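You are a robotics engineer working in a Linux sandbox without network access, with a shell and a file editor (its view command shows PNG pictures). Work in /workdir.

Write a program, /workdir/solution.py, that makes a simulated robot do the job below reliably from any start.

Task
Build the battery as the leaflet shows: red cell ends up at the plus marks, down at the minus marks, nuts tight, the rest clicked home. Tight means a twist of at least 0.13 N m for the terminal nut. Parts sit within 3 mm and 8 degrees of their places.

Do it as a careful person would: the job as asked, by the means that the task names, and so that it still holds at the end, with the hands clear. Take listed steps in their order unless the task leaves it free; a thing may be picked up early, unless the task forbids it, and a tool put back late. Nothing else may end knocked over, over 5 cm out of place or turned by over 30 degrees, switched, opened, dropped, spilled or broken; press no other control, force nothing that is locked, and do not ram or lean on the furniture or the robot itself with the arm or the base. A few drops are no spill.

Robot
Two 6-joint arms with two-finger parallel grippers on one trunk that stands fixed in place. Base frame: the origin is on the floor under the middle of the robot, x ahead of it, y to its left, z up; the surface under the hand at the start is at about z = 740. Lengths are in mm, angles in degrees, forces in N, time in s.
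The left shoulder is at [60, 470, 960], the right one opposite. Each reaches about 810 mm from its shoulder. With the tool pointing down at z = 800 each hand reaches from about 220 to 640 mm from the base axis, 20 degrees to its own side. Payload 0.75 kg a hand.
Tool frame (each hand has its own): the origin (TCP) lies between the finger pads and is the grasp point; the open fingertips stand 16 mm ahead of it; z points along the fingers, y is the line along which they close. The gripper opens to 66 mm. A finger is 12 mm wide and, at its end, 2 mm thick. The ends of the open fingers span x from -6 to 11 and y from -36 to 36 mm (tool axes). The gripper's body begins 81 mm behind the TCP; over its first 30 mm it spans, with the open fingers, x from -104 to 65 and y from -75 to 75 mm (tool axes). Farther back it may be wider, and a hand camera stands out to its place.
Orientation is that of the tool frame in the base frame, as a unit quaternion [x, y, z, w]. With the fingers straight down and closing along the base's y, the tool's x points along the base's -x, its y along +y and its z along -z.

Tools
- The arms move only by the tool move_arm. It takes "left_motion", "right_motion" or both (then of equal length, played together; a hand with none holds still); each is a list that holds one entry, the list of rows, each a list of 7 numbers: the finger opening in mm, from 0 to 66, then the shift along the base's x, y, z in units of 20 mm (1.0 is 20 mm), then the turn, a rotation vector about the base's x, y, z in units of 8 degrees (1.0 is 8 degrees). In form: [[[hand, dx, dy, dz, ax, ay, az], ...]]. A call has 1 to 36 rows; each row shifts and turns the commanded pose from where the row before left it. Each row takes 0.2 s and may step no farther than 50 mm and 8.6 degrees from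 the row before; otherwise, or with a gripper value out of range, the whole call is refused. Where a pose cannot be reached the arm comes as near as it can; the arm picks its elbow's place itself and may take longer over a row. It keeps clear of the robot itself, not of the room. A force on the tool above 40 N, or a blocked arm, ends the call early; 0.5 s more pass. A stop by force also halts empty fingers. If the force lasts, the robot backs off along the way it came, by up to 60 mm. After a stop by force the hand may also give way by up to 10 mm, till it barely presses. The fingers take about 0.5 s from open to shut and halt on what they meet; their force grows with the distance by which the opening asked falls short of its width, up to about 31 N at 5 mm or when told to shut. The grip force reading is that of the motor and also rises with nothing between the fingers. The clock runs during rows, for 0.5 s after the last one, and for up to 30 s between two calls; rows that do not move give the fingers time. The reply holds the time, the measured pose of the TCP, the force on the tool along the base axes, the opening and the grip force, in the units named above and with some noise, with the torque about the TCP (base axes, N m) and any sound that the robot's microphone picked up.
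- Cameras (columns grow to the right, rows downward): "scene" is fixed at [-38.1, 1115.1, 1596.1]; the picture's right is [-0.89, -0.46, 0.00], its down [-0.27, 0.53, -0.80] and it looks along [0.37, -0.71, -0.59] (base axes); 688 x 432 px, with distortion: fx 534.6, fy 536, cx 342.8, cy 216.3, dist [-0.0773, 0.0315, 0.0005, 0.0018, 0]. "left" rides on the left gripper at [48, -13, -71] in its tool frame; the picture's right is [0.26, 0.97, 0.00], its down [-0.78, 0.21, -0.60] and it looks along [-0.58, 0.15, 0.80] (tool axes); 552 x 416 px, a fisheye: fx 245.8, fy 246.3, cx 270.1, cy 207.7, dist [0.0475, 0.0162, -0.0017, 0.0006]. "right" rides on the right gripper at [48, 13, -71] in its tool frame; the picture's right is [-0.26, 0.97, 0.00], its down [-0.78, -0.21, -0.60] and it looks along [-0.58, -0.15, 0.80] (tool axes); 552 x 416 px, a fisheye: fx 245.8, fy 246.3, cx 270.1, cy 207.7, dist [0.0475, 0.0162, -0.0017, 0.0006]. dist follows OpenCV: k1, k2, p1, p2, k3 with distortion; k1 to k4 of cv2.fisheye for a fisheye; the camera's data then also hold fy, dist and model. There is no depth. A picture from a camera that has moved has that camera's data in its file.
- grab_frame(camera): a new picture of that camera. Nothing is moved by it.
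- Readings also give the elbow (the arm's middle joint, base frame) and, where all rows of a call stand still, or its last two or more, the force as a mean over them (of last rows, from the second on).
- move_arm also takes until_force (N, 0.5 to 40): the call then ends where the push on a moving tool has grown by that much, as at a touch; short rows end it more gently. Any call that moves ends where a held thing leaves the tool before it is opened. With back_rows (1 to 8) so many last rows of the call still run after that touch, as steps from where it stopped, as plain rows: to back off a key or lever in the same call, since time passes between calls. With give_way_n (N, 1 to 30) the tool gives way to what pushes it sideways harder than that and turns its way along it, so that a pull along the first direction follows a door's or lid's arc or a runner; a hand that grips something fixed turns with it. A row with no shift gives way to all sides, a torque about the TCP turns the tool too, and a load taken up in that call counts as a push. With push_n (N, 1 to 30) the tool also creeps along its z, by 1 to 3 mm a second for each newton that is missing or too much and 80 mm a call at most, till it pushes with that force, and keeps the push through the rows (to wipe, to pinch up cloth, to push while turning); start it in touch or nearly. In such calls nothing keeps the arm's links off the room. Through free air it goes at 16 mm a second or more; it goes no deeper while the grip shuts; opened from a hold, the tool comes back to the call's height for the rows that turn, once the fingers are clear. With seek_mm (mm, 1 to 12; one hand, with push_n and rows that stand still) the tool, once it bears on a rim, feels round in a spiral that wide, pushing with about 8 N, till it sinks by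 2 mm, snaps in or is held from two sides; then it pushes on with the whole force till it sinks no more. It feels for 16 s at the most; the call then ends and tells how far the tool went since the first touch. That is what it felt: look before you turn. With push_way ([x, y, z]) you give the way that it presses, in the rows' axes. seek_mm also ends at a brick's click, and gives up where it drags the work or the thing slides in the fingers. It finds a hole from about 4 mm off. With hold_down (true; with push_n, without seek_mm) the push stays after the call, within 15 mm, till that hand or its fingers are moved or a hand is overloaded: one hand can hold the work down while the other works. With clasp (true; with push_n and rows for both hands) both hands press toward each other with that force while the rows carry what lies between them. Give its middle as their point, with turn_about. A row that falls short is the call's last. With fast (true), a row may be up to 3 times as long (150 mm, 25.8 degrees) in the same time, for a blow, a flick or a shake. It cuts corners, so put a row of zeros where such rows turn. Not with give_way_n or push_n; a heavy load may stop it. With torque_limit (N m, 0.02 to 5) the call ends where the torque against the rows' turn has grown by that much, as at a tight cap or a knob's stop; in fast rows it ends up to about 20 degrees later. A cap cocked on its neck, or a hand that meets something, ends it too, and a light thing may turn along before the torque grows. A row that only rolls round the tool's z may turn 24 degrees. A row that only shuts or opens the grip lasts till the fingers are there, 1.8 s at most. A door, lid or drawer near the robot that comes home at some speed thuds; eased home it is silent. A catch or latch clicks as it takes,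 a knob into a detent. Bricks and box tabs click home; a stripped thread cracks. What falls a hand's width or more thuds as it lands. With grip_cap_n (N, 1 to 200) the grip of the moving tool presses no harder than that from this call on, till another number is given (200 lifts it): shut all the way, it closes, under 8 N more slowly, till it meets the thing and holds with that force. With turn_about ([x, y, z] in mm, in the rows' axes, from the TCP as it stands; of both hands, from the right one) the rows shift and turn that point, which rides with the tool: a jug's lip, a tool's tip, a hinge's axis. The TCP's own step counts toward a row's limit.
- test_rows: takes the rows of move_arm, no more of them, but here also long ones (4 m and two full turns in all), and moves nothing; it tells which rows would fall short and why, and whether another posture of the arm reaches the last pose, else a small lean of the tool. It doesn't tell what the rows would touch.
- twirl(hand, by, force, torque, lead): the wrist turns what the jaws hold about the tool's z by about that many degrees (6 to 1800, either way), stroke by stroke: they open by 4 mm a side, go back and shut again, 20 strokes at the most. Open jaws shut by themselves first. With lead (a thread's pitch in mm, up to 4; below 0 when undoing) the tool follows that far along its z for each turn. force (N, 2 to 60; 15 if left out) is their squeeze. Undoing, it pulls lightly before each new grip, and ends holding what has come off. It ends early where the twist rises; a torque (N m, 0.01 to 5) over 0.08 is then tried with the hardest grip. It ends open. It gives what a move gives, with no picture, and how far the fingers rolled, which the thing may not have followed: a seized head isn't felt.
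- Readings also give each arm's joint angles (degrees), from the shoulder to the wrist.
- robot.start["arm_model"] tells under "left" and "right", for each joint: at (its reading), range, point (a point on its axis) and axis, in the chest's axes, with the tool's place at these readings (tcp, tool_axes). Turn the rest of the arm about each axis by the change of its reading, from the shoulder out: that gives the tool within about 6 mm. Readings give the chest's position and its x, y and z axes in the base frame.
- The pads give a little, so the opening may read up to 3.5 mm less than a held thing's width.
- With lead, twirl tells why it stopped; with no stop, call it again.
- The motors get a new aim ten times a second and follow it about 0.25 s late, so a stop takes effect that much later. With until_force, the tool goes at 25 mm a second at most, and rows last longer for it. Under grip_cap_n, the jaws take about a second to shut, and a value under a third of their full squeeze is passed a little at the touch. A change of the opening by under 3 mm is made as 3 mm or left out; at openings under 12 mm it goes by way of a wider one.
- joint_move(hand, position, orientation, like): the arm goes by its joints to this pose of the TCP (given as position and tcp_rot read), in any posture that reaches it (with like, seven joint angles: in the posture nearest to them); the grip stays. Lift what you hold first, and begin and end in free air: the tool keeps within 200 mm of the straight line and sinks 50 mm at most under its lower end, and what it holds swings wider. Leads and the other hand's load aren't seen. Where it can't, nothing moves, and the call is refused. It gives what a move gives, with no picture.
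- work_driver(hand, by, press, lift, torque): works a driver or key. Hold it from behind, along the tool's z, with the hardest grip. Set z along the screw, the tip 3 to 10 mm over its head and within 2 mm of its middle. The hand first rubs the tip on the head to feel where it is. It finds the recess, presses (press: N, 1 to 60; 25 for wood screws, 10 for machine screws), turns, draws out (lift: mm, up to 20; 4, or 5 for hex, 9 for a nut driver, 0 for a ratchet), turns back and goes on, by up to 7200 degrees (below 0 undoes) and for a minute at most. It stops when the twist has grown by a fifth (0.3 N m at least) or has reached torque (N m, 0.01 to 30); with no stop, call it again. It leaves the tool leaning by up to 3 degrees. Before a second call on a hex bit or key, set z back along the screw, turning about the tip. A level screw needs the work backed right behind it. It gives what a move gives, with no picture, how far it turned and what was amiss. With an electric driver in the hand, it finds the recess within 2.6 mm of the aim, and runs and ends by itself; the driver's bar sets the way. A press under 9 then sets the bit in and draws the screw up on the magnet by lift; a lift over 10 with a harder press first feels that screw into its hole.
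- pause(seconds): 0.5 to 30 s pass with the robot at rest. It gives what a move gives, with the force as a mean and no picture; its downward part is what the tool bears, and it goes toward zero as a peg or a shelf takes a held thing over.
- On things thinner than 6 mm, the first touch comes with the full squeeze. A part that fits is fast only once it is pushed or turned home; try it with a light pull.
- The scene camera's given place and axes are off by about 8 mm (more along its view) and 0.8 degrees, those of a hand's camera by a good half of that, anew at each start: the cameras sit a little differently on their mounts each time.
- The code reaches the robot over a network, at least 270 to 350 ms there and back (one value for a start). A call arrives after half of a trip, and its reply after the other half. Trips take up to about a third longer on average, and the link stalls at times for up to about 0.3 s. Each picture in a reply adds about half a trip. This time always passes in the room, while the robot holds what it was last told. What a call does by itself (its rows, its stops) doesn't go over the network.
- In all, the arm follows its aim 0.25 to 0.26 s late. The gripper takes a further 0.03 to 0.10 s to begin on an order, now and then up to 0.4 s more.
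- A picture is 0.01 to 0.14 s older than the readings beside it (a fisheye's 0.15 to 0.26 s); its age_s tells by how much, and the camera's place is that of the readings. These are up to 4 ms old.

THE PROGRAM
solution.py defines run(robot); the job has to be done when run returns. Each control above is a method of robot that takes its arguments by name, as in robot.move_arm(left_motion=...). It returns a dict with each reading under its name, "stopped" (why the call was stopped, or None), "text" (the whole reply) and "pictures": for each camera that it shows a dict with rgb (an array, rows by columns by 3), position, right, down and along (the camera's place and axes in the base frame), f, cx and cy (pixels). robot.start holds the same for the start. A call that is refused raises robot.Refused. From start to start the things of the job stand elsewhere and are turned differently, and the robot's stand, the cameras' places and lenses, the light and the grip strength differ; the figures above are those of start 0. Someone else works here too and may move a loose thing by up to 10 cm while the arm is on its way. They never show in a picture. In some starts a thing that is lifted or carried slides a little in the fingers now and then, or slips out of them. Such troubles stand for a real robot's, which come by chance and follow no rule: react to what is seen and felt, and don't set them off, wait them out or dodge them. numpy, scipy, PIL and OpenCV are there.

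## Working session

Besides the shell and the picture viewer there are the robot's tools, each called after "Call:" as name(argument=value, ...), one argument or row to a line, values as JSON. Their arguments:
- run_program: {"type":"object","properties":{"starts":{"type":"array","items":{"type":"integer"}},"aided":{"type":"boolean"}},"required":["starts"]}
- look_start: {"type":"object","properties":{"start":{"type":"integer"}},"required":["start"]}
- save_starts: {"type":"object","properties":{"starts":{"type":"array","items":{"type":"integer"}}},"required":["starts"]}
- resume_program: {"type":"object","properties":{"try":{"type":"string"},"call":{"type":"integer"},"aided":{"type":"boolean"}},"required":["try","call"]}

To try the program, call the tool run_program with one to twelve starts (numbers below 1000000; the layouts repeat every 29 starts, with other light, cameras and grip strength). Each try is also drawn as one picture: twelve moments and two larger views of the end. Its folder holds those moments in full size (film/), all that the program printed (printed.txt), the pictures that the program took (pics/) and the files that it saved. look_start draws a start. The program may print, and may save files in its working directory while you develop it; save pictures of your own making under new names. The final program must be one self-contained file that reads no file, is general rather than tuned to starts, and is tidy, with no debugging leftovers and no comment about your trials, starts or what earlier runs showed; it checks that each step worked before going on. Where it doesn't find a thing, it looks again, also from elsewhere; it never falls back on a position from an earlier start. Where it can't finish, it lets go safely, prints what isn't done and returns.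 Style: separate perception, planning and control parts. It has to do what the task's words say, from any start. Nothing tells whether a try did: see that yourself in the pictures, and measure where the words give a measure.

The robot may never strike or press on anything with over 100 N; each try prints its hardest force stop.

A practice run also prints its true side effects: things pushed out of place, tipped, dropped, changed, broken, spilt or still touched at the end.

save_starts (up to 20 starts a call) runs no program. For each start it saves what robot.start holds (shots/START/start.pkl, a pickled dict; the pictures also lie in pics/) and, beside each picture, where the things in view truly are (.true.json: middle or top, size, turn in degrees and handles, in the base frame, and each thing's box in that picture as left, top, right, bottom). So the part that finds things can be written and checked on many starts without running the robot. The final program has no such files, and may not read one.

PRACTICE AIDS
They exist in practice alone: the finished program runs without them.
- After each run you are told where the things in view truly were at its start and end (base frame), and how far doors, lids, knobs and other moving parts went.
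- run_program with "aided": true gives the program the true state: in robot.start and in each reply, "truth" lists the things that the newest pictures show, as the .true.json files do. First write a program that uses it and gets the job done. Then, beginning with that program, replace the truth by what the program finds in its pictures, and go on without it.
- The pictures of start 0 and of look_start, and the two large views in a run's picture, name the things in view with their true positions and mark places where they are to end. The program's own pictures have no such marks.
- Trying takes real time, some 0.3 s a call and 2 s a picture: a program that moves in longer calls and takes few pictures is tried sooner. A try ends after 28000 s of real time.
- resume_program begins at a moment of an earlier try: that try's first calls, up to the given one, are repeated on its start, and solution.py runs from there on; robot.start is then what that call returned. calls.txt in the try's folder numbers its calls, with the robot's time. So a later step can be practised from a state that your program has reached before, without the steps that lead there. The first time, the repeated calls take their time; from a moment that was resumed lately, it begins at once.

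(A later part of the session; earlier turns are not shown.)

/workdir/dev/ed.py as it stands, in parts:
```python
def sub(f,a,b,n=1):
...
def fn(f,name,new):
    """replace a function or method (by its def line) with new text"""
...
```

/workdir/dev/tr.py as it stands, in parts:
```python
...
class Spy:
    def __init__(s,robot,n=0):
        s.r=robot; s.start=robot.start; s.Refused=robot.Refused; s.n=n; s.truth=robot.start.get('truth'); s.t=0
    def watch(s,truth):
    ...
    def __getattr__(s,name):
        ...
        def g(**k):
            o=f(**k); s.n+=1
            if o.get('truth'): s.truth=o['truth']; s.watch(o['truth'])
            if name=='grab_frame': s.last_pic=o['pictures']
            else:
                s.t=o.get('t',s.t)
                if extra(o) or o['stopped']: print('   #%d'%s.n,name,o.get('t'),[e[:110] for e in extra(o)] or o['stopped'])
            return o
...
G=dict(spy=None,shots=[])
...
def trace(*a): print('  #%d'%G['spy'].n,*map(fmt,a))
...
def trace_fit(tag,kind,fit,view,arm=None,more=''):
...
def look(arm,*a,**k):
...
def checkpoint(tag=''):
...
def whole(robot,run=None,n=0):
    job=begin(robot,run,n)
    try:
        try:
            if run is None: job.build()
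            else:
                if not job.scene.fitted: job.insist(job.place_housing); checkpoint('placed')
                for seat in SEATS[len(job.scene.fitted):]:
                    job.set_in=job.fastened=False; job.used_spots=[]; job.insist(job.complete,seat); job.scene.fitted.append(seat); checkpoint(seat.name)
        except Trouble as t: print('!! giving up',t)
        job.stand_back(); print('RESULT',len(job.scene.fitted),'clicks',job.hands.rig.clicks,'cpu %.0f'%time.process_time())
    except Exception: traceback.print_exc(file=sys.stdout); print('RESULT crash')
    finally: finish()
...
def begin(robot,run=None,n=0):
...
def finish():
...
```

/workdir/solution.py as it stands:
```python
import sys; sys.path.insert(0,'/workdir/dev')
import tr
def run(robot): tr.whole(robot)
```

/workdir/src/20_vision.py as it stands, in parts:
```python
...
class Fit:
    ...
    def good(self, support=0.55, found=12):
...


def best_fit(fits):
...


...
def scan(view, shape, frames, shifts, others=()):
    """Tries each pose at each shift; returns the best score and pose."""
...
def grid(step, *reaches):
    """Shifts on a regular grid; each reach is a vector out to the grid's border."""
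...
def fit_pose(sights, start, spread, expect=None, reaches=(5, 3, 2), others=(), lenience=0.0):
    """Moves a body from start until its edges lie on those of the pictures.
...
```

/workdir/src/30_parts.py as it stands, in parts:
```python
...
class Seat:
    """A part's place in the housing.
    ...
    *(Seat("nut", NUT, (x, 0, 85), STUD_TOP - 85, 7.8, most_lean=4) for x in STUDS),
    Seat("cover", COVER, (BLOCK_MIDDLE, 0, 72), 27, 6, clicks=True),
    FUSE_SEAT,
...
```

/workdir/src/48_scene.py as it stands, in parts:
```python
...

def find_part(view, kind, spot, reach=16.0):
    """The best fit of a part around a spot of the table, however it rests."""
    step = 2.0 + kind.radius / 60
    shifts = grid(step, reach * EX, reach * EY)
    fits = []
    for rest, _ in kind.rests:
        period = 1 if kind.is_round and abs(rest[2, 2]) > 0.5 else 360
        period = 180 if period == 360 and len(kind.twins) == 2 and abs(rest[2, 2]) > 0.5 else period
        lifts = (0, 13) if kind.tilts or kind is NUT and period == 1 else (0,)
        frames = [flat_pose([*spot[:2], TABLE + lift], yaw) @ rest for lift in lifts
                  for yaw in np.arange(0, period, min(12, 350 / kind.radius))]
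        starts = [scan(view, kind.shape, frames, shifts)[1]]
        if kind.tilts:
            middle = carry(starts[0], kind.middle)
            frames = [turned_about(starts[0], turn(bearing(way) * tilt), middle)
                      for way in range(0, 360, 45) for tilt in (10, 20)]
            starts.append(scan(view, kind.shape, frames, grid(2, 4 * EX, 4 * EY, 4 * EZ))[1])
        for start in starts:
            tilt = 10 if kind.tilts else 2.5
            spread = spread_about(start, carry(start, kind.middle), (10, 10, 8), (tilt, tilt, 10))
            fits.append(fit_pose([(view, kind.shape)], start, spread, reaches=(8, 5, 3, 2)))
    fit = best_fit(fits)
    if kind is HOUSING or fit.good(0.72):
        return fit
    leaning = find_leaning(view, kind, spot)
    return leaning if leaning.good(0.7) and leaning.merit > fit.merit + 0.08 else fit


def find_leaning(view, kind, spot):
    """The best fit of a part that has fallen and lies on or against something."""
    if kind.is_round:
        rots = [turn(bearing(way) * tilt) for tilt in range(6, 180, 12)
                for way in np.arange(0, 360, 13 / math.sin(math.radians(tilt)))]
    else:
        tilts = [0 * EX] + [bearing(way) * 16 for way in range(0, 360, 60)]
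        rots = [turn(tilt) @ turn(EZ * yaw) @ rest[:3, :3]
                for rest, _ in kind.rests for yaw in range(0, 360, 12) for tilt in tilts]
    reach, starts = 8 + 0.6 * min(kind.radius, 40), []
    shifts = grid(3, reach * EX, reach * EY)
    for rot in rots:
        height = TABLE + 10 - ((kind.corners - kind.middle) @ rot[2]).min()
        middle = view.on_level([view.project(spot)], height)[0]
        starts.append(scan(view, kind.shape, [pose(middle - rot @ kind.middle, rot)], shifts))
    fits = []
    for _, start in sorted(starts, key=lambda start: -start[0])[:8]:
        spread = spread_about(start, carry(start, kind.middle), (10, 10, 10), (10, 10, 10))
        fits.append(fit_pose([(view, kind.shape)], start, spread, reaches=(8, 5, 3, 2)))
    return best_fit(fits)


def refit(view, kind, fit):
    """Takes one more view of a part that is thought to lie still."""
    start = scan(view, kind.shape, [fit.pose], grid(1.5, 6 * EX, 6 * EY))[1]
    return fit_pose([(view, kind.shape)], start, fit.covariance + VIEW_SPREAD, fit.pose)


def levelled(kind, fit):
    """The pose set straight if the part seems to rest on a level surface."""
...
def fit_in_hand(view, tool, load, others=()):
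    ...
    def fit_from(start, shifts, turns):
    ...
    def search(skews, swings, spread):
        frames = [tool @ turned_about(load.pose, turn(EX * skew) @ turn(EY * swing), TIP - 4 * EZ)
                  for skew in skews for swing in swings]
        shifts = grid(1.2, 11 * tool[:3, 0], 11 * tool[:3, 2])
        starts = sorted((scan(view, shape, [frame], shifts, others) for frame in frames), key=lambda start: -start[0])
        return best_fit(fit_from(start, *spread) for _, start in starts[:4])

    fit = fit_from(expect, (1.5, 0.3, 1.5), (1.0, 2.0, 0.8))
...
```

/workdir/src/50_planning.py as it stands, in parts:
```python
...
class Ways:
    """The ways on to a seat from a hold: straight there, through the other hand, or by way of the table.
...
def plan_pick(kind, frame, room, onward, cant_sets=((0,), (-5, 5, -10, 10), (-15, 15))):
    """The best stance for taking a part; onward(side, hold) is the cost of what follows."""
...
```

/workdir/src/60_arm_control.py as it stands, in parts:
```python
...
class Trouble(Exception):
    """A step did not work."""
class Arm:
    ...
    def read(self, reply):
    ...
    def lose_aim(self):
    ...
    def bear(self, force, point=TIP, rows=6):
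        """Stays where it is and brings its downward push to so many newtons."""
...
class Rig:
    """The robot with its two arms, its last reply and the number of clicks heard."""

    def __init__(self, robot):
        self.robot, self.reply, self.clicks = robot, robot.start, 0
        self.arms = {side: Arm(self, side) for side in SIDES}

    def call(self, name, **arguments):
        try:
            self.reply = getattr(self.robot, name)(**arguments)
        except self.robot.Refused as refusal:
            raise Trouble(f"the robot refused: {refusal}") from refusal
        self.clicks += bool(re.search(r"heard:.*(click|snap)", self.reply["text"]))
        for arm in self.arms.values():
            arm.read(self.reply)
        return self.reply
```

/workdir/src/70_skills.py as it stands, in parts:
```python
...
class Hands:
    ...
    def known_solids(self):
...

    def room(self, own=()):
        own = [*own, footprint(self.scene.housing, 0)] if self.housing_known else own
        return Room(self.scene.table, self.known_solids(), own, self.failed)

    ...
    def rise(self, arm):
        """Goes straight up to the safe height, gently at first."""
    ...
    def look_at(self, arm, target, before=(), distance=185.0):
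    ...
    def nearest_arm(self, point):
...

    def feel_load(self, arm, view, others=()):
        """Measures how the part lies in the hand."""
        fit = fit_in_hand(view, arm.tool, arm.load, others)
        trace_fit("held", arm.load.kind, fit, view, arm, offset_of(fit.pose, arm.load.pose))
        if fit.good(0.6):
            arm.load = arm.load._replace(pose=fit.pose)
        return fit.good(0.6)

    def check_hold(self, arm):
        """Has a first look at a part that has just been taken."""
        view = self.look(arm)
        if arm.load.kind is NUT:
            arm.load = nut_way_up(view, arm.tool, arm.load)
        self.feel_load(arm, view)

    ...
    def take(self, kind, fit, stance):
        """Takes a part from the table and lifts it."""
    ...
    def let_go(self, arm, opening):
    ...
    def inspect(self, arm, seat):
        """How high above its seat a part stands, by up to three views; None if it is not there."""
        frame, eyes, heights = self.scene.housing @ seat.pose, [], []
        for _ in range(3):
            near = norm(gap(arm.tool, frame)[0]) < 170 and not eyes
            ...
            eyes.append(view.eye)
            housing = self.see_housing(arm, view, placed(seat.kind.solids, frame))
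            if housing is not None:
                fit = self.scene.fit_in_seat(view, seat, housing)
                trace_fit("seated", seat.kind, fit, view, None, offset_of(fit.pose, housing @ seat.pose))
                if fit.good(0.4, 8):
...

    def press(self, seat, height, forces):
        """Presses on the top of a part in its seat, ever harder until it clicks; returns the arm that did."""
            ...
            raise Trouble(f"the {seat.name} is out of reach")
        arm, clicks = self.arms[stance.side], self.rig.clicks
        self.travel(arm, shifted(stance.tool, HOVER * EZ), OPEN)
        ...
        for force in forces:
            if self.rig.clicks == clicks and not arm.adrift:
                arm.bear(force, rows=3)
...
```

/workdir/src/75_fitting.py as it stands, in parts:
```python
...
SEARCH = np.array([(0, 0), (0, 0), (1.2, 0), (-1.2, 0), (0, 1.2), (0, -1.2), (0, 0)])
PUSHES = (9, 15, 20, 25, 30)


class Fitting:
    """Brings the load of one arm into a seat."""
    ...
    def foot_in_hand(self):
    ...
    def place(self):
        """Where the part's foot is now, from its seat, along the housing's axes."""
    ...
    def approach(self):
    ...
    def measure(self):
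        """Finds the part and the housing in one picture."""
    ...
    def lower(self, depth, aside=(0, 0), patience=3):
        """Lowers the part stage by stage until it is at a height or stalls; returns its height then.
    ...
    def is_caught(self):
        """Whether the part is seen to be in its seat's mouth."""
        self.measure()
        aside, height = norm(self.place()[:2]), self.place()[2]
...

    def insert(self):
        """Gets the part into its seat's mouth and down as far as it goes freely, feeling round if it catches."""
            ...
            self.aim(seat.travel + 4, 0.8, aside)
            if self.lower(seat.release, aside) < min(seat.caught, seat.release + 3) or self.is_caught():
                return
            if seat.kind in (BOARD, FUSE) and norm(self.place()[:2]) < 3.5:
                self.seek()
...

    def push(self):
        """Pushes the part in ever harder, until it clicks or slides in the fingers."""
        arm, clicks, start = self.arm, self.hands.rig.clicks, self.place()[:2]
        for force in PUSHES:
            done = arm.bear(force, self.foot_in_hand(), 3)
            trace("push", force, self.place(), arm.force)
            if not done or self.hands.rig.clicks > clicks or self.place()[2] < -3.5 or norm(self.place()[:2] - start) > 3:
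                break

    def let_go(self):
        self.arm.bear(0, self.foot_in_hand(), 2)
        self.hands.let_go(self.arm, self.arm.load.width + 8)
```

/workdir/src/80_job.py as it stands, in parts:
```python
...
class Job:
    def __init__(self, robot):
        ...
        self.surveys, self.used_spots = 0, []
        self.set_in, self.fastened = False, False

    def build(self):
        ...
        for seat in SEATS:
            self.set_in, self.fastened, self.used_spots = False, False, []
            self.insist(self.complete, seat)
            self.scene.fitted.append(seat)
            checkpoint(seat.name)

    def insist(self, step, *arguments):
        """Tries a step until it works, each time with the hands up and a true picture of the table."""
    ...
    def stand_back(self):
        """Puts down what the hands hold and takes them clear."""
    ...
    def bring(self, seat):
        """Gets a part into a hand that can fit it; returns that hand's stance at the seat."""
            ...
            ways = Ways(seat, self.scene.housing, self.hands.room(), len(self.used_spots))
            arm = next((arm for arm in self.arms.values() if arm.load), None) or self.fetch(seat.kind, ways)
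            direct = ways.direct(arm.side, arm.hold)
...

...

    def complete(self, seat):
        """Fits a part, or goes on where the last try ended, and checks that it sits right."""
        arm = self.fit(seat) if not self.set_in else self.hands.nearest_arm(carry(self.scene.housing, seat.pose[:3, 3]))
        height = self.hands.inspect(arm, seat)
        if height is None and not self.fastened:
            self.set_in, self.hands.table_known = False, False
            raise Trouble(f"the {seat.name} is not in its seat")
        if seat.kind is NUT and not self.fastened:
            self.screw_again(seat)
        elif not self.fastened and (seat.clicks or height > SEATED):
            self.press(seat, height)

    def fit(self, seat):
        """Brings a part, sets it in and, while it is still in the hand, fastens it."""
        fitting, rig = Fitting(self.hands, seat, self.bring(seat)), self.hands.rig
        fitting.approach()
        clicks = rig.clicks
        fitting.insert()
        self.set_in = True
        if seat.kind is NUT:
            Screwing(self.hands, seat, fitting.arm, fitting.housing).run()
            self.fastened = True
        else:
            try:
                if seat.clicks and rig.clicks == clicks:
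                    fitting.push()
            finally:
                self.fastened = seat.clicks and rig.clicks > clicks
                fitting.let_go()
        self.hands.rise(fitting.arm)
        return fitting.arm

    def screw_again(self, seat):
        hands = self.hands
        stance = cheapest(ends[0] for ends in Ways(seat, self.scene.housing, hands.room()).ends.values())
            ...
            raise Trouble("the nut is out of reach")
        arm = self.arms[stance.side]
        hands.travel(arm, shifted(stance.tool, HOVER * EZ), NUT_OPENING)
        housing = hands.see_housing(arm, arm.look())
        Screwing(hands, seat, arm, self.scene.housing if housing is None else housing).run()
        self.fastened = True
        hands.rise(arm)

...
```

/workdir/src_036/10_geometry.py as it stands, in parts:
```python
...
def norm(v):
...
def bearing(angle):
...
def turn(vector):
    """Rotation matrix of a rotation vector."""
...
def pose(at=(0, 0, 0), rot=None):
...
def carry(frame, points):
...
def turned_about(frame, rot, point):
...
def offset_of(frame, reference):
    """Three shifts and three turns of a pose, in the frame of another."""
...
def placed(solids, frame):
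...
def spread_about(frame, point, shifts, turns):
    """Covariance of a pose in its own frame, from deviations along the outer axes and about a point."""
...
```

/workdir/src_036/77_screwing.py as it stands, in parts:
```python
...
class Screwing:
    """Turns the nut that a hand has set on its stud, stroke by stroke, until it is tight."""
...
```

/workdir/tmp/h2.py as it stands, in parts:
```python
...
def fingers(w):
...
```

```bash
cd /workdir/runs; awk '/held cover/{on=1} /== checkpoint.*cover/{on=0} on' 039_start19/log.txt | grep -v "aim housing" | cut -c1-150 | sed -n 5,50p; echo; awk '/held cover/{on=1} /== checkpoint.*cover/{on=0} on' 039_start12/log.txt | grep -v "aim housing" | cut -c1-150 | tail -42
```

```text
  #895 held cover s221 sup 0.64 61 [297.7 5.7 865.6] err [5.7 -2.3 1.6] tilt 1/15 yaw -0.4 [0.8 0.1 -0.2 0.1 -0.1 -0.1]
  #895 place [0.1 -1.6 37.3]
  #899 held cover s222 sup 0.63 60 [298.8 7.5 859.2] err [3.8 -4.5 -1.8] tilt 0/15 yaw -0.3 [-0.0 0.0 0.0 0.1 -0.0 0.0]
  #899 place [-1.2 1.1 32.1]
  #903 held cover s223 sup 0.65 62 [299.6 6.3 858.5] err [5.6 -2.7 0.5] tilt 1/14 yaw -0.9 [0.1 0.0 -0.0 0.1 -0.0 0.0]
  #903 place [0.5 0.8 30.7]
  #907 lower 23.9 [-0.7 0.9 25.1] F [1.4 1.3 1.0]
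  #908 lower 18.1 [-0.9 1.2 20.3] F [0.2 1.7 1.9]
  #909 lower 13.3 [-0.6 1.2 15.6] F [1.4 1.2 1.4]
  #910 lower 8.6 [-0.5 0.6 10.5] F [0.1 1.7 1.6]
  #911 lower 3.5 [-0.4 1.4 10.0] F [1.1 0.2 9.6]
  #912 lower 7.0 [-0.4 1.4 10.0] F [0.2 3.5 9.1]
  #913 lower 7.0 [-0.4 1.4 10.0] F [1.7 4.1 14.0]
  #914 held cover s224 sup 0.65 62 [299.1 7.5 837.8] err [6.1 -2.5 0.8] tilt 0/14 yaw -1.1 [-0.2 0.0 -0.0 0.1 -0.1 0.0]
  #914 place [-0.5 1.1 10.3]
  #916 held cover s225 sup 0.64 61 [297.7 6.1 860.0] err [4.7 -2.9 -1.0] tilt 1/13 yaw -0.9 [0.0 0.0 -0.0 0.1 -0.0 0.0]
  #916 place [-0.2 0.0 33.4]
  #917 lower 26.4 [-0.6 3.4 30.8] F [5.0 8.9 -0.8]
  #918 held cover s226 sup 0.63 60 [299.6 8.5 857.3] err [5.6 -2.5 0.3] tilt 1/14 yaw -1.0 [0.1 0.0 -0.0 0.0 0.0 -0.0]
  #918 place [-0.9 2.6 30.0]
  #920 held cover s227 sup 0.64 61 [299.8 6.6 860.7] err [4.8 -2.4 0.7] tilt 0/14 yaw -0.9 [-0.1 0.0 -0.0 0.1 -0.1 0.0]
  #920 place [0.9 0.8 33.2]
  #924 held cover s228 sup 0.63 60 [300.1 6.0 859.8] err [5.1 -2.0 0.8] tilt 0/13 yaw -1.0 [-0.1 -0.0 -0.0 0.0 -0.0 0.0]
  #924 place [1.4 0.4 32.2]
  #925 lower 25.2 [1.3 1.0 26.7] F [1.1 0.6 0.7]
  #926 lower 19.7 [1.9 1.8 21.1] F [0.5 0.9 1.8]
  #927 lower 14.1 [0.1 -0.0 14.8] F [-1.4 -1.8 1.2]
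  #928 lower 7.8 [0.2 0.4 10.2] F [-0.9 -0.6 4.2]
  #929 lower 3.2 [0.3 0.8 10.0] F [-3.1 -2.3 10.1]
  #930 lower 7.0 [0.5 0.9 10.0] F [-5.0 -7.3 5.7]
  #931 lower 7.0 [0.7 1.3 9.9] F [0.2 4.8 14.6]
  #932 held cover s229 sup 0.66 63 [300.2 6.8 837.8] err [6.2 -2.2 0.8] tilt 0/13 yaw -1.2 [0.2 0.1 0.2 0.0 0.3 -0.0]
  #932 place [0.6 1.2 10.2]
  #934 held cover s230 sup 0.63 60 [299.0 7.5 861.5] err [5.0 -2.5 0.5] tilt 0/13 yaw -1.0 [-0.1 -0.0 0.0 0.1 -0.1 0.0]
  #934 place [-0.8 1.0 34.1]
  #938 held cover s231 sup 0.65 62 [299.3 7.6 857.2] err [5.3 -2.4 0.2] tilt 0/13 yaw -1.0 [0.1 0.0 -0.0 0.0 0.0 0.0]
  #938 place [-0.8 1.6 29.7]
  #941 held cover s232 sup 0.63 60 [297.4 6.8 858.2] err [5.4 -2.2 0.2] tilt 1/13 yaw -0.9 [-0.1 0.0 -0.0 0.1 -0.0 0.0]
  #941 place [-1.8 -0.8 30.8]
  #945 lower 21.5 [-2.7 -1.0 20.4] F [0.5 1.6 1.7]
  #946 lower 13.4 [-2.5 -1.1 12.0] F [0.0 1.2 1.0]
  #947 lower 5.0 [-2.3 -0.7 9.8] F [-1.0 0.7 11.3]
  #948 lower 6.8 [-2.5 -0.6 9.8] F [-2.2 -1.0 12.6]
  #949 lower 6.8 [-2.3 -0.6 5.5] F [0.7 2.8 6.2]
  #950 lower -1.5 [-0.7 -2.3 -2.3] F [-3.2 -4.4 6.4]
  #951 push 9 [-0.7 -2.4 -2.4] [0.3 0.4 11.4]

  #1352 no housing 30 0.9 32
  #1352 no housing 110 0.9 32
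  #1354 housing right 0.92 58 [0.1 0.4 0.2 0.0 0.0 0.1] H [348.2 -3.8 26.1] off [0.4 -0.3 0.3 -1.1 -1.2 -2.5]
  #1354 seated cover s323 sup 0.68 71 [317.0 -20.8 830.9] err [5.0 1.2 0.9] tilt 4/3 yaw 0.6 [-0.5 -0.8 3.7 3.8 -1.5 -2.5]
  #1356 housing right 0.83 67 [0.4 -0.6 -1.3 -0.2 0.1 -0.1] H [348.2 -3.8 26.1] off [0.4 -0.3 0.3 -1.1 -1.2 -2.5]
  #1356 seated cover s324 sup 0.59 63 [317.4 -20.2 831.9] err [5.4 1.8 1.9] tilt 3/3 yaw 0.7 [-0.0 -0.7 6.2 0.9 -3.1 -2.4]
Once more: the cover does not go home.
!! #1356 Trouble the cover does not go home | complete:225 press:267
  #1357 housing right 0.85 68 [0.9 -0.8 -1.8 -0.2 0.1 -0.1] H [348.3 -3.8 26.1] off [0.4 -0.3 0.3 -1.1 -1.2 -2.5]
  #1357 seated cover s325 sup 0.59 61 [317.9 -20.1 831.9] err [5.9 1.9 1.9] tilt 3/3 yaw 0.6 [-0.0 -0.7 6.6 0.8 -3.1 -2.4]
  #1359 housing right 0.85 93 [-0.9 0.4 0.1 -0.0 -0.1 -0.7] H [348.2 -3.8 26.0] off [0.4 -0.3 0.3 -1.1 -1.2 -2.5]
  #1359 seated cover s326 sup 0.49 49 [316.5 -19.6 824.9] err [4.5 2.4 -5.1] tilt 2/3 yaw 1.6 [0.2 -0.4 -2.1 1.9 -0.1 -0.9]
  #1361 housing right 0.94 113 [0.1 -0.2 1.0 -0.1 -0.2 0.3] H [348.2 -3.7 26.0] off [0.4 -0.3 0.3 -1.1 -1.2 -2.5]
  #1361 seated cover s327 sup 0.75 76 [317.1 -21.1 831.4] err [5.1 0.9 1.4] tilt 3/3 yaw 0.8 [-0.6 -1.2 3.6 2.6 -0.4 -2.5]
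  #1363 no housing 0 0.9 46
  #1363 no housing 30 0.9 47
  #1363 no housing 110 0.9 47
  #1370 press 15 [0.6 0.9 6.2] [0.7 1.9 19.6]
  #1371 press 20 [0.7 0.8 6.2] [-0.4 0.6 22.8]
  #1372 press 25 [0.7 0.8 6.1] [1.0 1.5 28.2]
  #1373 press 30 [0.8 0.9 6.1] [0.4 1.0 33.2]
  #1374 press 35 [0.8 0.8 6.1] [-0.9 -1.6 35.8]
  #1378 no housing 0 0.4 11
  #1378 no housing 30 0.7 16
  #1378 no housing 110 0.7 16
  #1380 housing right 0.95 63 [0.7 -0.3 -0.2 0.0 0.0 0.6] H [348.3 -3.7 26.0] off [0.4 -0.3 0.2 -1.1 -1.2 -2.5]
  #1380 seated cover s330 sup 0.62 66 [318.2 -20.8 830.0] err [6.2 1.2 0.0] tilt 4/3 yaw 0.5 [0.0 -0.7 3.2 3.1 -2.1 -3.1]
  #1382 housing right 0.86 57 [0.1 -1.1 -2.5 -0.1 0.1 -0.1] H [348.3 -3.7 26.0] off [0.4 -0.3 0.2 -1.1 -1.2 -2.5]
  #1382 seated cover s331 sup 0.65 62 [317.4 -20.7 832.1] err [5.4 1.3 2.1] tilt 3/3 yaw 0.6 [-0.0 -0.7 7.6 1.1 -3.1 -2.3]
Once more: the cover does not go home.
!! #1382 Trouble the cover does not go home | complete:225 press:267
  #1383 housing right 0.85 55 [-0.0 -1.3 -2.6 -0.2 0.0 -0.1] H [348.4 -3.7 26.0] off [0.4 -0.3 0.2 -1.1 -1.2 -2.5]
  #1383 seated cover s332 sup 0.64 63 [317.4 -20.9 832.2] err [5.4 1.1 2.2] tilt 3/3 yaw 0.4 [-0.0 -0.7 7.7 1.0 -2.9 -2.4]
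  #1385 housing right 0.66 75 [-3.0 -0.6 -1.1 0.1 0.0 -0.6] H [348.2 -3.8 26.0] off [0.4 -0.3 0.2 -1.2 -1.2 -2.5]
  #1385 seated cover s333 sup 0.60 51 [315.8 -21.3 823.9] err [3.8 0.7 -6.1] tilt 2/3 yaw 1.6 [0.5 -0.7 -2.0 1.7 0.4 -0.8]
  #1387 housing right 0.97 115 [0.7 -0.1 1.1 -0.1 -0.2 0.5] H [348.3 -3.7 26.0] off [0.4 -0.2 0.2 -1.2 -1.1 -2.5]
  #1387 seated cover s334 sup 0.73 74 [317.8 -20.9 831.6] err [5.8 1.1 1.6] tilt 3/3 yaw 1.0 [-0.6 -1.1 3.7 3.0 0.0 -2.5]
  #1389 no housing 0 0.9 36
  #1389 no housing 30 0.8 39
  #1389 no housing 110 0.8 39
   #1396 move_arm 2623.0 ['heard: snap']
  #1396 press 15 [0.4 1.8 3.5] [-0.6 -1.1 23.4]
```

```bash
cd /workdir; cat src/77_screwing.py src/00_head.py; cat dev/ed.py; sed -n 1,30p dev/lib.py
```

```text
# ======================================================================================
# CONTROL 4: screwing a nut down
# ======================================================================================

NUT_START, NUT_LEAD, STROKE, MOST_STROKES = 5.0, 0.8, 140.0, 16
NUT_OPENING = 38.0
TIGHT_READING = 0.3  # N m, of which about 0.1 are the wrist's own friction


class Screwing:
    """Turns the nut that a hand has set on its stud, stroke by stroke, until it is tight."""

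    def __init__(self, hands, seat, arm, housing):
        self.hands, self.scene, self.seat, self.arm, self.housing = hands, hands.scene, seat, arm, housing
        self.point = np.array([*arm.load.pose[:2, 3], TIP[2]]) if arm.load else TIP
        self.upright = turn_onto(self.arm.tool[:3, 2], -EZ) @ self.arm.tool[:3, :3] @ turn(-EZ * self.arm.joints[5])
        self.turned = 0.0

    def tool_at(self, roll):
        rot = self.upright @ turn(EZ * roll)
        return pose(carry(self.housing, [*self.seat.pose[:2, 3], STUD_TOP]) - rot @ self.point, rot)

    def pressed_at(self, roll):
        """Joint angles with the hand rolled on, a hair lower than it is."""
        tool = self.tool_at(roll)
        tool[2, 3] = self.arm.tool[2, 3] - 0.5
        return joints_for(self.arm.side, tool, self.arm.joints)

    def path_to(self, roll):
        q, path = self.arm.joints, []
        for between in np.linspace(q[5], roll, int(abs(roll - q[5]) / 8.3) + 2)[1:]:
            q = joints_for(self.arm.side, self.tool_at(between), q)
            path.append(q)
        return path

    def stroke(self, push):
        """Turns the nut; tells whether it began to resist."""
        before = self.arm.joints[5]
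        free = self.arm.follow(self.path_to(STROKE), False, 0, -push * EZ, self.point, torque_limit=0.12)
        self.turned += self.arm.joints[5] - before
        return not free

    def tighten(self, push):
        """Turns on by small steps, pressing the housing onto the table; returns the highest twist read."""
        arm, twists = self.arm, [0.0]
        arm.bear(push, self.point, 2)
        while max(twists) < TIGHT_READING and len(twists) < 14 and sum(twist > 0.2 for twist in twists) < 6:
            arm.follow([self.pressed_at(arm.joints[5] + 5)], False, 3, -push * EZ, self.point)
            twists.append(arm.moment[2] if arm.width > 15 else 0.0)
            trace("twist", arm.joints[5], arm.width, 100 * arm.moment[2], arm.force, carry(arm.tool, self.point)[2] - TABLE)
        arm.bear(0, self.point, 2)
        return max(twists)

    def regrip(self):
        """Opens, turns back, finds the nut and the housing again and shuts."""
        arm = self.arm
        self.hands.let_go(arm, NUT_OPENING)
        if arm.adrift:
            arm.sync()
        self.point = np.array([2.5, 0, TIP[2]])
        self.hands.move(arm, self.path_to(-STROKE))
        view = arm.look()
        nut = shifted(self.seat.pose, max(NUT_START - self.turned / 360 * NUT_LEAD, 0) * EZ)
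        shape = functools.partial(self.scene.assembly_shape, also=[(NUT, nut)])
        stud = carry(self.housing, self.seat.pose[:3, 3])
        for swings in ([0], range(-45, 6, 3)):
            frames = [turned_about(self.housing, turn(EZ * swing), stud) for swing in swings]
            start = scan(view, shape, frames, grid(2, 6 * EX, 6 * EY))[1]
            fit = fit_pose([(view, shape)], start, [3, 3, 1, 0.4, 0.4, 2], reaches=(6, 3, 2))
            trace_fit("regrip", HOUSING, fit, view, None, offset_of(fit.pose, self.housing))
            if fit.good(0.5, 25):
                self.housing = fit.pose
                break
        arm.settle(self.tool_at(-STROKE), 1.0, self.point, 0 * EZ)
        if not 15 < arm.grip(0) < 22:
            raise Trouble("the nut is not on its stud")

    def screw(self):
        push = 9
        if not self.arm.load:
            self.regrip()
        for _ in range(MOST_STROKES):
            resists = self.stroke(4 if self.arm.load else 0)
            trace("stroke", resists, self.turned, carry(self.arm.tool, self.point) - carry(self.tool_at(0), self.point), self.arm.force, 100 * self.arm.moment[2])
            self.regrip()
            if resists:
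                if self.tighten(push) > (TIGHT_READING if push < 12 else TIGHT_READING - 0.05):
                    return
                push = 14
                self.regrip()
        raise Trouble("the nut does not get tight")

    def run(self):
        try:
            self.screw()
        finally:
            self.hands.let_go(self.arm, NUT_OPENING)
            self.scene.calibration.put_housing(self.housing, 4)


"""Builds the long-range battery of the leaflet with two arms, guided by the hand cameras."""

import collections
import contextlib
import copy
import functools
import itertools
import math
import re

import cv2
import numpy as np
from scipy.spatial import ConvexHull
from scipy.spatial.transform import Rotation

def sub(f,a,b,n=1):
    import glob
    f=glob.glob('/workdir/src/'+f+'*')[0] if not f.startswith('/') else f
    s=open(f).read(); assert s.count(a)>=1,(f,a); assert n!=1 or s.count(a)==1,('many',f,a); open(f,'w').write(s.replace(a,b))
def fn(f,name,new):
    """replace a function or method (by its def line) with new text"""
    import glob,re
    f=glob.glob('/workdir/src/'+f+'*')[0]; L=open(f).read().split('\n')
    i=[k for k,l in enumerate(L) if re.match(r'\s*(def|class) %s\b'%name,l)]; assert len(i)==1,(name,i); i=i[0]
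    ind=len(L[i])-len(L[i].lstrip()); j=i+1
    while j<len(L) and (not L[j].strip() or len(L[j])-len(L[j].lstrip())>ind): j+=1
    while not L[j-1].strip(): j-=1
    open(f,'w').write('\n'.join(L[:i]+new.strip('\n').split('\n')+L[j:]))
"""all of src/ in one namespace, for development"""
import glob as _g, pickle, json, time, sys
for _f in sorted(_g.glob('/workdir/src/*.py')):
    exec(compile(open(_f).read(),_f,'exec'))
np.set_printoptions(precision=2,suppress=True,linewidth=170)
def read_pose(o,h): return pose(o[h+'_position'],Rotation.from_quat(o[h+'_tcp_rot']).as_matrix())
def pic_pose(p):
    u,_,v=np.linalg.svd(np.column_stack([p['right'],p['down'],p['along']])); return pose(p['position'],u@v)
def draw(view,sets,scale=2,crop=None,gamma=.8):
    im=(255*np.clip(view.rgb/255,0,1)**gamma).astype(np.uint8)
    im=cv2.resize(im,None,fx=scale,fy=scale,interpolation=cv2.INTER_CUBIC)
    for uv,col in sets:
        for u in uv:
            if np.isfinite(u).all() and abs(u).max()<5000: cv2.circle(im,tuple(int(round(x)) for x in ((u+.5)*scale-.5)*8),9,col,-1,cv2.LINE_AA,3)
    if crop is not None:
        x0,y0,x1,y1=[int(c*scale) for c in crop]; im=im[max(y0,0):y1,max(x0,0):x1]
    return im
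def sheet(ims,cols=2,out='/workdir/tmp/a.png'):
    h=max(i.shape[0] for i in ims); w=max(i.shape[1] for i in ims)
    W=np.zeros((h*((len(ims)+cols-1)//cols),w*min(cols,len(ims)),3),np.uint8)
    for k,i in enumerate(ims): W[k//cols*h:k//cols*h+i.shape[0],k%cols*w:k%cols*w+i.shape[1]]=i
    cv2.imwrite(out,W[...,::-1])
PAL=[(220,0,0),(0,150,0),(0,0,230),(200,140,0),(170,0,200),(0,160,170),(90,90,90)]
def plot(series,w=320,h=300,title='',bold=None):
    """series: list of (x,y)"""
    im=np.full((h,w,3),255,np.uint8)
    X=np.concatenate([s[0] for s in series]); Y=np.concatenate([s[1] for s in series])
    x0,x1,y0,y1=np.nanmin(X),np.nanmax(X)+1e-6,np.nanmin(Y),np.nanmax(Y)+1e-6
    f=lambda x,y:(int(35+(x-x0)/(x1-x0)*(w-45)),int(h-20-(y-y0)/(y1-y0)*(h-40)))
    def ticks(a,b):
```

```bash
cd /workdir && cp -r src src_044 && cd dev && cat > /tmp/e1.py <<'EOF'
from ed import *
sub('30_parts','Seat("cover", COVER, (BLOCK_MIDDLE, 0, 72), 27, 6, clicks=True)','Seat("cover", COVER, (BLOCK_MIDDLE, 0, 72), 7, 6, clicks=True)')
sub('48_scene','''def refit(view, kind, fit):''','''def find_askew(view, kind, frame, rise):
    """The best fit of a part that sits askew at a pose or up to so far above it."""
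    middle = carry(frame, kind.middle)
    tilts = [0 * EX] + [bearing(way) * tilt for way in range(0, 360, 45) for tilt in (8, 16)]
    frames = [turned_about(frame, turn(tilt) @ turn(EZ * yaw), middle)
              for tilt in tilts for yaw in ([0] if kind.is_round else range(-10, 11, 5))]
    shifts = grid(2.2, 11 * EX, 11 * EY, rise / 2 * EZ) + rise / 2 * EZ
    return best_fit(fit_roughly(view, kind, start, (6, 6, 8), (8, 8, 8))
                    for start in best_starts(scan(view, kind.shape, [each], shifts) for each in frames))


def refit(view, kind, fit):''')
sub('48_scene','''def find_part(view, kind, spot, reach=16.0):''','''def best_starts(scans, count=8):
    return [start for _, start in sorted(scans, key=lambda scanned: -scanned[0])[:count]]


def fit_roughly(view, kind, start, shifts, turns):
    """Fits a part from a rough pose that may be off by so many mm and degrees about its middle."""
    spread = spread_about(start, carry(start, kind.middle), shifts, turns)
    return fit_pose([(view, kind.shape)], start, spread, reaches=(8, 5, 3, 2))


def find_part(view, kind, spot, reach=16.0):''')
sub('48_scene','''        for start in starts:
            tilt = 10 if kind.tilts else 2.5
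            spread = spread_about(start, carry(start, kind.middle), (10, 10, 8), (tilt, tilt, 10))
            fits.append(fit_pose([(view, kind.shape)], start, spread, reaches=(8, 5, 3, 2)))
''','''        tilt = 10 if kind.tilts else 2.5
        fits += [fit_roughly(view, kind, start, (10, 10, 8), (tilt, tilt, 10)) for start in starts]
''')
sub('48_scene','''    reach, starts = 8 + 0.6 * min(kind.radius, 40), []''','''    reach, scans = 8 + 0.6 * min(kind.radius, 40), []''')
sub('48_scene','''        starts.append(scan(view, kind.shape, [pose(middle - rot @ kind.middle, rot)], shifts))
    fits = []
    for _, start in sorted(starts, key=lambda start: -start[0])[:8]:
        spread = spread_about(start, carry(start, kind.middle), (10, 10, 10), (10, 10, 10))
        fits.append(fit_pose([(view, kind.shape)], start, spread, reaches=(8, 5, 3, 2)))
    return best_fit(fits)
''','''        scans.append(scan(view, kind.shape, [pose(middle - rot @ kind.middle, rot)], shifts))
    return best_fit(fit_roughly(view, kind, start, (10, 10, 10), (10, 10, 10)) for start in best_starts(scans))
''')
sub('48_scene','''        starts = sorted((scan(view, shape, [frame], shifts, others) for frame in frames), key=lambda start: -start[0])
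        return best_fit(fit_from(start, *spread) for _, start in starts[:4])
''','''        starts = best_starts((scan(view, shape, [frame], shifts, others) for frame in frames), 4)
        return best_fit(fit_from(start, *spread) for start in starts)
''')
# clicks
sub('60_arm','''    """The robot with its two arms, its last reply and the number of clicks heard."""''','''    """The robot with its two arms, its last reply and whether a part has been heard to click home."""''')
sub('60_arm','self.robot, self.reply, self.clicks = robot, robot.start, 0','self.robot, self.reply, self.clicked = robot, robot.start, False')
sub('60_arm','self.clicks += bool(','self.clicked |= bool(')
# skills
sub('70_skills','''    def feel_load(self, arm, view, others=()):''','''    def locate_askew(self, seat):
        """A part that sits askew on its seat, fitted in two close views; None if there is none."""
        frame = self.scene.housing @ seat.pose
        spot, eyes = carry(frame, seat.kind.middle), []
        for _ in range(3):
            view = self.look_at(self.nearest_arm(spot), spot, eyes)
            view.blinds += self.known_solids()
            eyes.append(view.eye)
            if len(eyes) > 1 and fit.good(0.5):
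                fit = refit(view, seat.kind, fit)
                trace_fit("again", seat.kind, fit, view, None, offset_of(fit.pose, frame))
                if fit.good():
                    return fit
            fit = find_askew(view, seat.kind, frame, max(seat.travel, 20))
            trace_fit("askew", seat.kind, fit, view, None, offset_of(fit.pose, frame))
        return None

    def feel_load(self, arm, view, others=()):''')
sub('70_skills','''        frame = self.scene.housing @ seat.pose
        spot, eyes = carry(frame, seat.kind.middle), []
        for _ in range(3):''','''        frame = self.scene.housing @ seat.pose
        spot, eyes, fit = carry(frame, seat.kind.middle), [], None
        for _ in range(3):''')
sub('70_skills','if len(eyes) > 1 and fit.good(0.5):','if fit and fit.good(0.5):')
sub('70_skills','''        view = self.look(arm)
        fit = refit(view, kind, fit)
        trace_fit("hover"''','''        view = self.look(arm)
        view.blinds += self.known_solids()
        fit = refit(view, kind, fit)
        trace_fit("hover"''')
sub('70_skills','''    def room(self, own=()):''','''    def holder(self):
        return next((arm for arm in self.arms.values() if arm.load), None)

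    def room(self, own=()):''')
sub('70_skills','''            if housing is not None:
                fit = self.scene.fit_in_seat''','''            if housing is None and seat.kind is COVER:
                housing = self.scene.housing
            if housing is not None:
                fit = self.scene.fit_in_seat''')
sub('70_skills','arm, clicks = self.arms[stance.side], self.rig.clicks','arm = self.arms[stance.side]')
sub('70_skills','if self.rig.clicks == clicks and not arm.adrift:','if not (self.rig.clicked or arm.adrift):')
# fitting
sub('75_fit','''        """Whether the part is seen to be in its seat's mouth."""
        self.measure()''','''        """Whether the part is heard or seen to be in its seat's mouth."""
        if self.hands.rig.clicked:
            return True
        self.measure()''')
sub('75_fit','''            if self.lower(seat.release, aside) < min(seat.caught, seat.release + 3) or self.is_caught():
                return
            if seat.kind in (BOARD, FUSE) and norm(self.place()[:2]) < 3.5:''','''            if self.lower(seat.release, aside) < min(seat.caught, seat.release + 3):
                return
            if (seat.kind is not COVER or self.hands.rig.clicked) and self.is_caught():
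                return
            if seat.kind in (BOARD, FUSE, COVER) and norm(self.place()[:2]) < 3.5:''')
fn('75_fit','push','''
    def push(self):
        """Pushes the part in ever harder, until it clicks or slides in the fingers."""
        start = self.place()[:2]
        for force in PUSHES:
            if self.hands.rig.clicked or self.place()[2] < -3.5 or norm(self.place()[:2] - start) > 3:
                break
            done = self.arm.bear(force, self.foot_in_hand(), 3)
            trace("push", force, self.place(), self.arm.force)
            if not done:
                break
''')
# job
sub('80_job','''            self.set_in, self.fastened, self.used_spots = False, False, []
            self.insist(self.complete, seat)
            self.scene.fitted.append(seat)
            checkpoint(seat.name)
''','''            self.build_in(seat)
            checkpoint(seat.name)

    def build_in(self, seat):
        self.set_in, self.tight, self.hands.rig.clicked, self.used_spots = False, False, False, []
        self.insist(self.complete, seat)
        self.scene.fitted.append(seat)
''')
sub('80_job','self.set_in, self.fastened = False, False\n','self.set_in, self.tight = False, False\n')
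sub('80_job','arm = next((arm for arm in self.arms.values() if arm.load), None) or self.fetch','arm = self.hands.holder() or self.fetch')
fn('80_job','complete','''
    def complete(self, seat):
        """Fits a part, or goes on where the last try ended, and checks that it sits right."""
        hands = self.hands
        if hands.holder() or not self.set_in:
            arm = self.fit(seat)
        else:
            arm = hands.nearest_arm(carry(self.scene.housing, seat.pose[:3, 3]))
        height = hands.inspect(arm, seat)
        if self.tight or hands.rig.clicked:
            return
        if height is None or not self.drive_home(seat, height):
            self.take_back(seat)
            raise Trouble(f"the {seat.name} did not go home")
''')
fn('80_job','fit','''
    def fit(self, seat):
        """Brings a part, sets it in and, while it is still in the hand, fastens it."""
        fitting = Fitting(self.hands, seat, self.bring(seat))
        fitting.approach()
        fitting.insert()
        self.set_in = True
        if seat.kind is NUT:
            self.screw(seat, fitting.arm, fitting.housing)
        else:
            try:
                if seat.clicks:
                    fitting.push()
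            finally:
                fitting.let_go()
        self.hands.rise(fitting.arm)
        return fitting.arm

    def screw(self, seat, arm, housing):
        Screwing(self.hands, seat, arm, housing).run()
        self.tight = True
''')
sub('80_job','''        Screwing(hands, seat, arm, self.scene.housing if housing is None else housing).run()
        self.fastened = True
''','''        self.screw(seat, arm, self.scene.housing if housing is None else housing)
''')
fn('80_job','press','''
    def drive_home(self, seat, height):
        """Screws or presses a part down that stands so high above its seat; tells whether it is home then."""
        if seat.kind is NUT:
            self.screw_again(seat)
            return self.tight
        if seat.clicks:
            self.hands.press(seat, height, PRESSES)
            return self.hands.rig.clicked
        if height > SEATED:
            height = self.hands.inspect(self.hands.press(seat, height, PUSHES[:1]), seat)
        return height is not None and height <= SEATED

    def take_back(self, seat):
        """Takes a part that is not home off its seat again; if it is not there, it has to be looked for."""
        hands = self.hands
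        fit = None if seat.kind is NUT else hands.locate_askew(seat)
        if fit is None:
            self.set_in, hands.table_known = False, False
            return
        frame = levelled(seat.kind, fit)
        ways = Ways(seat, self.scene.housing, hands.room())
        stance = plan_pick(seat.kind, frame, hands.room(placed(seat.kind.solids, frame)), ways.cost)
        trace("take back", stance.cost, stance.side)
        if stance.cost < math.inf:
            hands.take(seat.kind, fit, stance)
''')
sub('75_fit','PUSHES = (9, 15, 20, 25, 30)\n','PUSHES, PRESSES = (9, 15, 20, 25, 30), (15, 20, 25, 30, 35)\n')
sub('/workdir/dev/tr.py',"job.set_in=job.fastened=False; job.used_spots=[]; job.insist(job.complete,seat); job.scene.fitted.append(seat); checkpoint(seat.name)","job.build_in(seat); checkpoint(seat.name)")
sub('/workdir/dev/tr.py',"job.hands.rig.clicks","G['spy'].clicks")
sub('/workdir/dev/tr.py',"s.truth=robot.start.get('truth'); s.t=0","s.truth=robot.start.get('truth'); s.t=0; s.clicks=0")
sub('/workdir/dev/tr.py',"                s.t=o.get('t',s.t)\n","                s.t=o.get('t',s.t); s.clicks+='snap' in o['text'] or 'click' in o['text']\n")
EOF
python /tmp/e1.py && python -c "import tr" && grep -n "fastened\|\.clicks" ../src/*.py
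```

```text
Traceback (most recent call last):
  File "/tmp/e1.py", line 1, in <module>
    from ed import *
ModuleNotFoundError: No module named 'ed'
```

```bash
cd /workdir/dev && PYTHONPATH=. python /tmp/e1.py && python -c "import tr" && grep -n "fastened\|\.clicks" ../src/*.py
```

```text
../src/30_parts.py:177:        self.most_lean, self.clicks = most_lean, clicks
../src/80_job.py:247:                if seat.clicks:
../src/80_job.py:274:        if seat.clicks:
```

```bash
cd /workdir && sed -n 850,856p runs/044_start60/calls.txt | cut -c1-150; cat >> dev/tr.py <<'EOF'
def askew(robot,run,n,call):
    """go on from a later call than the checkpoint, with the part set in"""
    job=begin(robot,run,n); G['spy'].n=call
    try:
        for a in job.arms.values():
            a.read(robot.start); a.lose_aim(); a.parked=False; a.load=None; a.opening=min(a.width+1,66)
        job.set_in,job.tight,job.hands.rig.clicked=True,False,False
        seat=SEATS[len(job.scene.fitted)]
        job.insist(job.complete,seat); job.scene.fitted.append(seat); checkpoint(seat.name)
        job.stand_back(); print('RESULT',len(job.scene.fitted),'clicks',G['spy'].clicks)
    except Exception: traceback.print_exc(file=sys.stdout); print('RESULT crash')
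    finally: finish()
def sabotage():
    """each kind of seat is taken back once"""
    done=set(); dh=Job.drive_home; pu=Fitting.push
    def drive_home(job,seat,h):
        if seat.name not in done and seat.kind is not NUT: done.add(seat.name); return False
        return dh(job,seat,h)
    def push(f):
        if f.seat.name in done: pu(f)
    Job.drive_home=drive_home; Fitting.push=push
EOF
printf "import sys; sys.path.insert(0,'/workdir/dev')\nimport tr\ndef run(robot): tr.askew(robot,'044_start60',811,853)\n" > solution.py
```

```text
850 1818.0 s move_arm
851 1819.8 s move_arm
852 1821.3 s move_arm
853 1823.8 s move_arm
854 1824.2 s grab_frame
855 1831.0 s move_arm
856 1831.3 s grab_frame
```

Call:
resume_program(
  try="044_start60",
  call=853,
  aided=true,
)

```text
start 60: the program ran to its end; ended at 1944 s after 62 calls; force stops 0; side effects: none; picture: runs/045_start60/film.png
truly, at the start (base frame, mm): battery housing middle [583.0, -94.0, 786.0], turned -170.0 degrees; battery cell middle [356.0, 335.0, 775.0], turned 32.0 degrees; battery cell middle [415.0, 245.0, 779.0], turned -85.0 degrees; battery cell middle [419.0, 195.0, 779.0], turned -85.0 degrees; battery cell middle [423.0, 145.0, 779.0], turned -85.0 degrees; battery cell middle [684.0, 342.0, 775.0], turned 36.0 degrees; battery cell middle [500.0, 286.0, 775.0], turned 20.0 degrees; battery cell middle [460.0, 88.0, 775.0], turned -177.0 degrees; battery cell middle [475.0, 149.0, 779.0], turned -85.0 degrees; cell spacer middle [395.0, -59.0, 746.0], turned 85.0 degrees; copper contact disc middle [305.0, -208.0, 746.0], turned -178.0 degrees; copper contact disc middle [310.0, -351.0, 746.0], turned -169.0 degrees; terminal nut middle [435.0, -236.0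, 761.0], turned -95.0 degrees; terminal nut middle [396.0, -271.0, 750.0], turned 91.0 degrees; battery cover middle [660.0, -387.0, 755.0], turned 66.0 degrees; balance board middle [482.0, -378.0, 762.0], turned -95.0 degrees
truly, at the end (base frame, mm): battery housing middle [284.0, -29.0, 786.0], turned -80.0 degrees; battery cell middle [272.0, -36.0, 779.0], turned 39.0 degrees; battery cell middle [283.0, 47.0, 779.0], turned 176.0 degrees; battery cell middle [297.0, -31.0, 779.0], turned 155.0 degrees; battery cell middle [258.0, 43.0, 779.0], turned -16.0 degrees; cell spacer middle [278.0, 6.0, 810.0], turned 100.0 degrees; battery cover middle [279.0, 6.0, 827.0], turned 100.0 degrees; balance board middle [482.0, -378.0, 762.0], turned -95.0 degrees; blade fuse middle [611.0, -211.0, 744.0], turned -11.0 degrees; socket cap middle [555.0, -396.0, 748.0], turned -157.0 degrees; fittings holder middle [461.0, -308.0, 750.0], turned -95.0 degrees; cell holder middle [442.0, 222.0, 749.0], turned -86.0 degrees; spacer rest middle [590.0, 205.0, 746.0], turned -90.0 degrees
```

```bash
cd /workdir && cut -c1-175 runs/045_start60/log.txt | grep -v "no housing\|aim housing" | head -70; ls runs/044_start82/state*
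```

```text
  #860 seated cover s0 sup 0.21 24 [280.3 6.1 831.4] err [-3.7 -0.9 2.4] tilt 1/9 yaw 0.7 [0.8 0.1 4.4 -0.6 0.9 0.9]
  #862 housing left 0.88 129 [1.3 0.5 0.4 -0.6 0.0 -1.6] H [286.1 -27.8 -80.7] off [-1.0 0.3 -0.5 2.4 -1.0 0.3]
  #862 seated cover s1 sup 0.78 79 [284.8 6.5 831.9] err [0.8 -0.5 2.9] tilt 4/9 yaw -0.6 [0.2 1.5 4.6 -3.2 -0.8 1.1]
  #864 housing left 0.55 62 [-0.2 2.6 -0.6 -0.2 0.2 -1.6] H [287.0 -27.7 -81.2] off [-1.0 0.3 -0.6 2.4 -1.0 0.4]
  #864 seated cover s2 sup 0.95 100 [287.2 7.6 828.1] err [3.2 0.6 -0.9] tilt 3/9 yaw -0.3 [-0.5 2.3 1.5 -2.9 0.0 2.0]
  #866 housing left 0.99 75 [0.5 -2.1 -0.7 -0.3 0.2 1.0] H [286.5 -27.6 -80.9] off [-1.0 0.3 -0.6 2.4 -1.0 0.4]
  #873 press 15 [1.0 -2.6 3.1] [0.5 -1.6 19.1]
  #874 press 20 [1.1 -2.6 3.1] [-0.9 0.4 22.9]
  #875 press 25 [1.2 -2.6 3.0] [-0.1 -0.1 28.1]
  #876 press 30 [1.5 -2.8 3.1] [-0.9 1.4 30.7]
  #877 press 35 [1.5 -2.8 3.0] [-0.8 0.5 35.1]
  #882 askew cover s4 sup 0.97 107 [288.3 6.8 829.4] err [2.3 -0.2 0.4] tilt 8/8 yaw -0.1 [1.0 5.0 2.6 -8.5 0.0 0.8]
  #884 again cover s5 sup 0.97 105 [287.7 6.3 829.5] err [1.7 -0.7 0.5] tilt 8/8 yaw 0.0 [1.4 4.3 2.6 -8.5 -0.1 0.9]
  #884 take back 0.6 left
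  #886 hover cover s6 sup 1.00 103 [288.3 7.3 830.0] err [2.3 0.3 1.0] tilt 8/8 yaw -0.0 
  #890 grip 53.9 55 [1.4 -0.8 3.8 0.2 0.3 0.1]
  #892 held cover s7 sup 1.00 94 [286.7 8.8 870.8] err [2.7 0.8 -0.2] tilt 9/8 yaw -0.7 [0.2 -0.1 -0.2 -0.1 -0.1 -0.2]
Once more: the cover did not go home.
!! #892 Trouble the cover did not go home | complete:235
  #895 held cover s8 sup 1.00 94 [287.4 7.4 877.9] err [2.4 0.4 0.9] tilt 9/8 yaw -0.5 [-0.0 -0.0 0.0 -0.0 0.0 0.0]
  #897 held cover s9 sup 1.00 94 [342.2 4.4 878.0] err [2.2 0.4 1.0] tilt 1/1 yaw -0.5 [-0.0 0.0 -0.0 -0.0 -0.0 -0.0]
  #897 housing left 0.90 147 [-1.0 -2.6 -0.1 -0.9 0.5 0.6] H [286.2 -27.5 -80.7] off [-1.0 0.3 -0.5 2.4 -1.0 0.4]
  #899 held cover s10 sup 1.00 94 [277.6 7.8 840.9] err [2.6 -0.2 0.9] tilt 1/1 yaw -0.4 [-0.0 -0.0 0.0 0.0 0.0 0.0]
  #899 place [-1.7 -2.0 13.8]
  #903 held cover s11 sup 1.00 94 [280.0 6.0 838.0] err [2.0 1.0 1.0] tilt 1/1 yaw -0.3 [-0.0 -0.0 0.0 -0.0 0.0 0.0]
  #903 place [0.6 0.2 11.0]
  #904 lower 4.0 [0.5 1.3 5.1] F [0.1 -0.9 1.7]
  #905 lower -1.5 [1.0 1.1 1.9] F [1.2 1.1 5.2]
  #906 lower -1.5 [1.0 1.1 1.8] F [-2.4 9.3 4.0]
  #907 lower -1.2 [1.0 1.2 1.7] F [1.2 -0.3 9.0]
  #908 lower -1.3 [1.1 1.3 1.7] F [1.2 -1.8 13.5]
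  #909 push 9 [1.1 1.2 1.7] [2.5 -3.8 13.4]
   #910 move_arm 1931.6 ['heard: snap']
  #910 push 15 [0.9 1.1 0.8] [1.4 -0.8 17.1]
  #914 seated cover s12 sup 1.00 102 [280.9 6.1 828.0] err [1.9 0.1 1.0] tilt 1/2 yaw -0.2 [0.5 -0.2 1.0 -1.3 0.1 0.5]
== checkpoint 914 cover t=1937 real 134
RESULT 14 clicks 1
calls 915 t 1944.0 real 138
runs/044_start82/state_118.pkl.gz
runs/044_start82/state_154.pkl.gz
runs/044_start82/state_189.pkl.gz
runs/044_start82/state_219.pkl.gz
runs/044_start82/state_280.pkl.gz
runs/044_start82/state_335.pkl.gz
runs/044_start82/state_383.pkl.gz
runs/044_start82/state_442.pkl.gz
runs/044_start82/state_495.pkl.gz
runs/044_start82/state_539.pkl.gz
runs/044_start82/state_572.pkl.gz
runs/044_start82/state_60.pkl.gz
runs/044_start82/state_687.pkl.gz
runs/044_start82/state_793.pkl.gz
runs/044_start82/state_829.pkl.gz
runs/044_start82/state_86.pkl.gz
runs/044_start82/state_872.pkl.gz
runs/044_start82/state_915.pkl.gz
runs/044_start82/state_942.pkl.gz
```

```bash
cd /workdir && printf "import sys; sys.path.insert(0,'/workdir/dev')\nimport tr\ndef run(robot): tr.sabotage(); tr.whole(robot,'044_start82',383)\n" > solution.py; grep checkpoint runs/044_start82/log.txt | head -12
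```

```text
== checkpoint 60 ready t=126 real 99
== checkpoint 86 placed t=192 real 151
== checkpoint 118 plus cell t=257 real 190
== checkpoint 154 plus cell t=320 real 233
== checkpoint 189 plus cell t=379 real 275
== checkpoint 219 plus cell t=431 real 313
== checkpoint 280 minus cell t=538 real 400
== checkpoint 335 minus cell t=639 real 472
== checkpoint 383 minus cell t=733 real 545
== checkpoint 442 minus cell t=849 real 622
== checkpoint 495 spacer t=963 real 707
== checkpoint 539 disc t=1039 real 766
```

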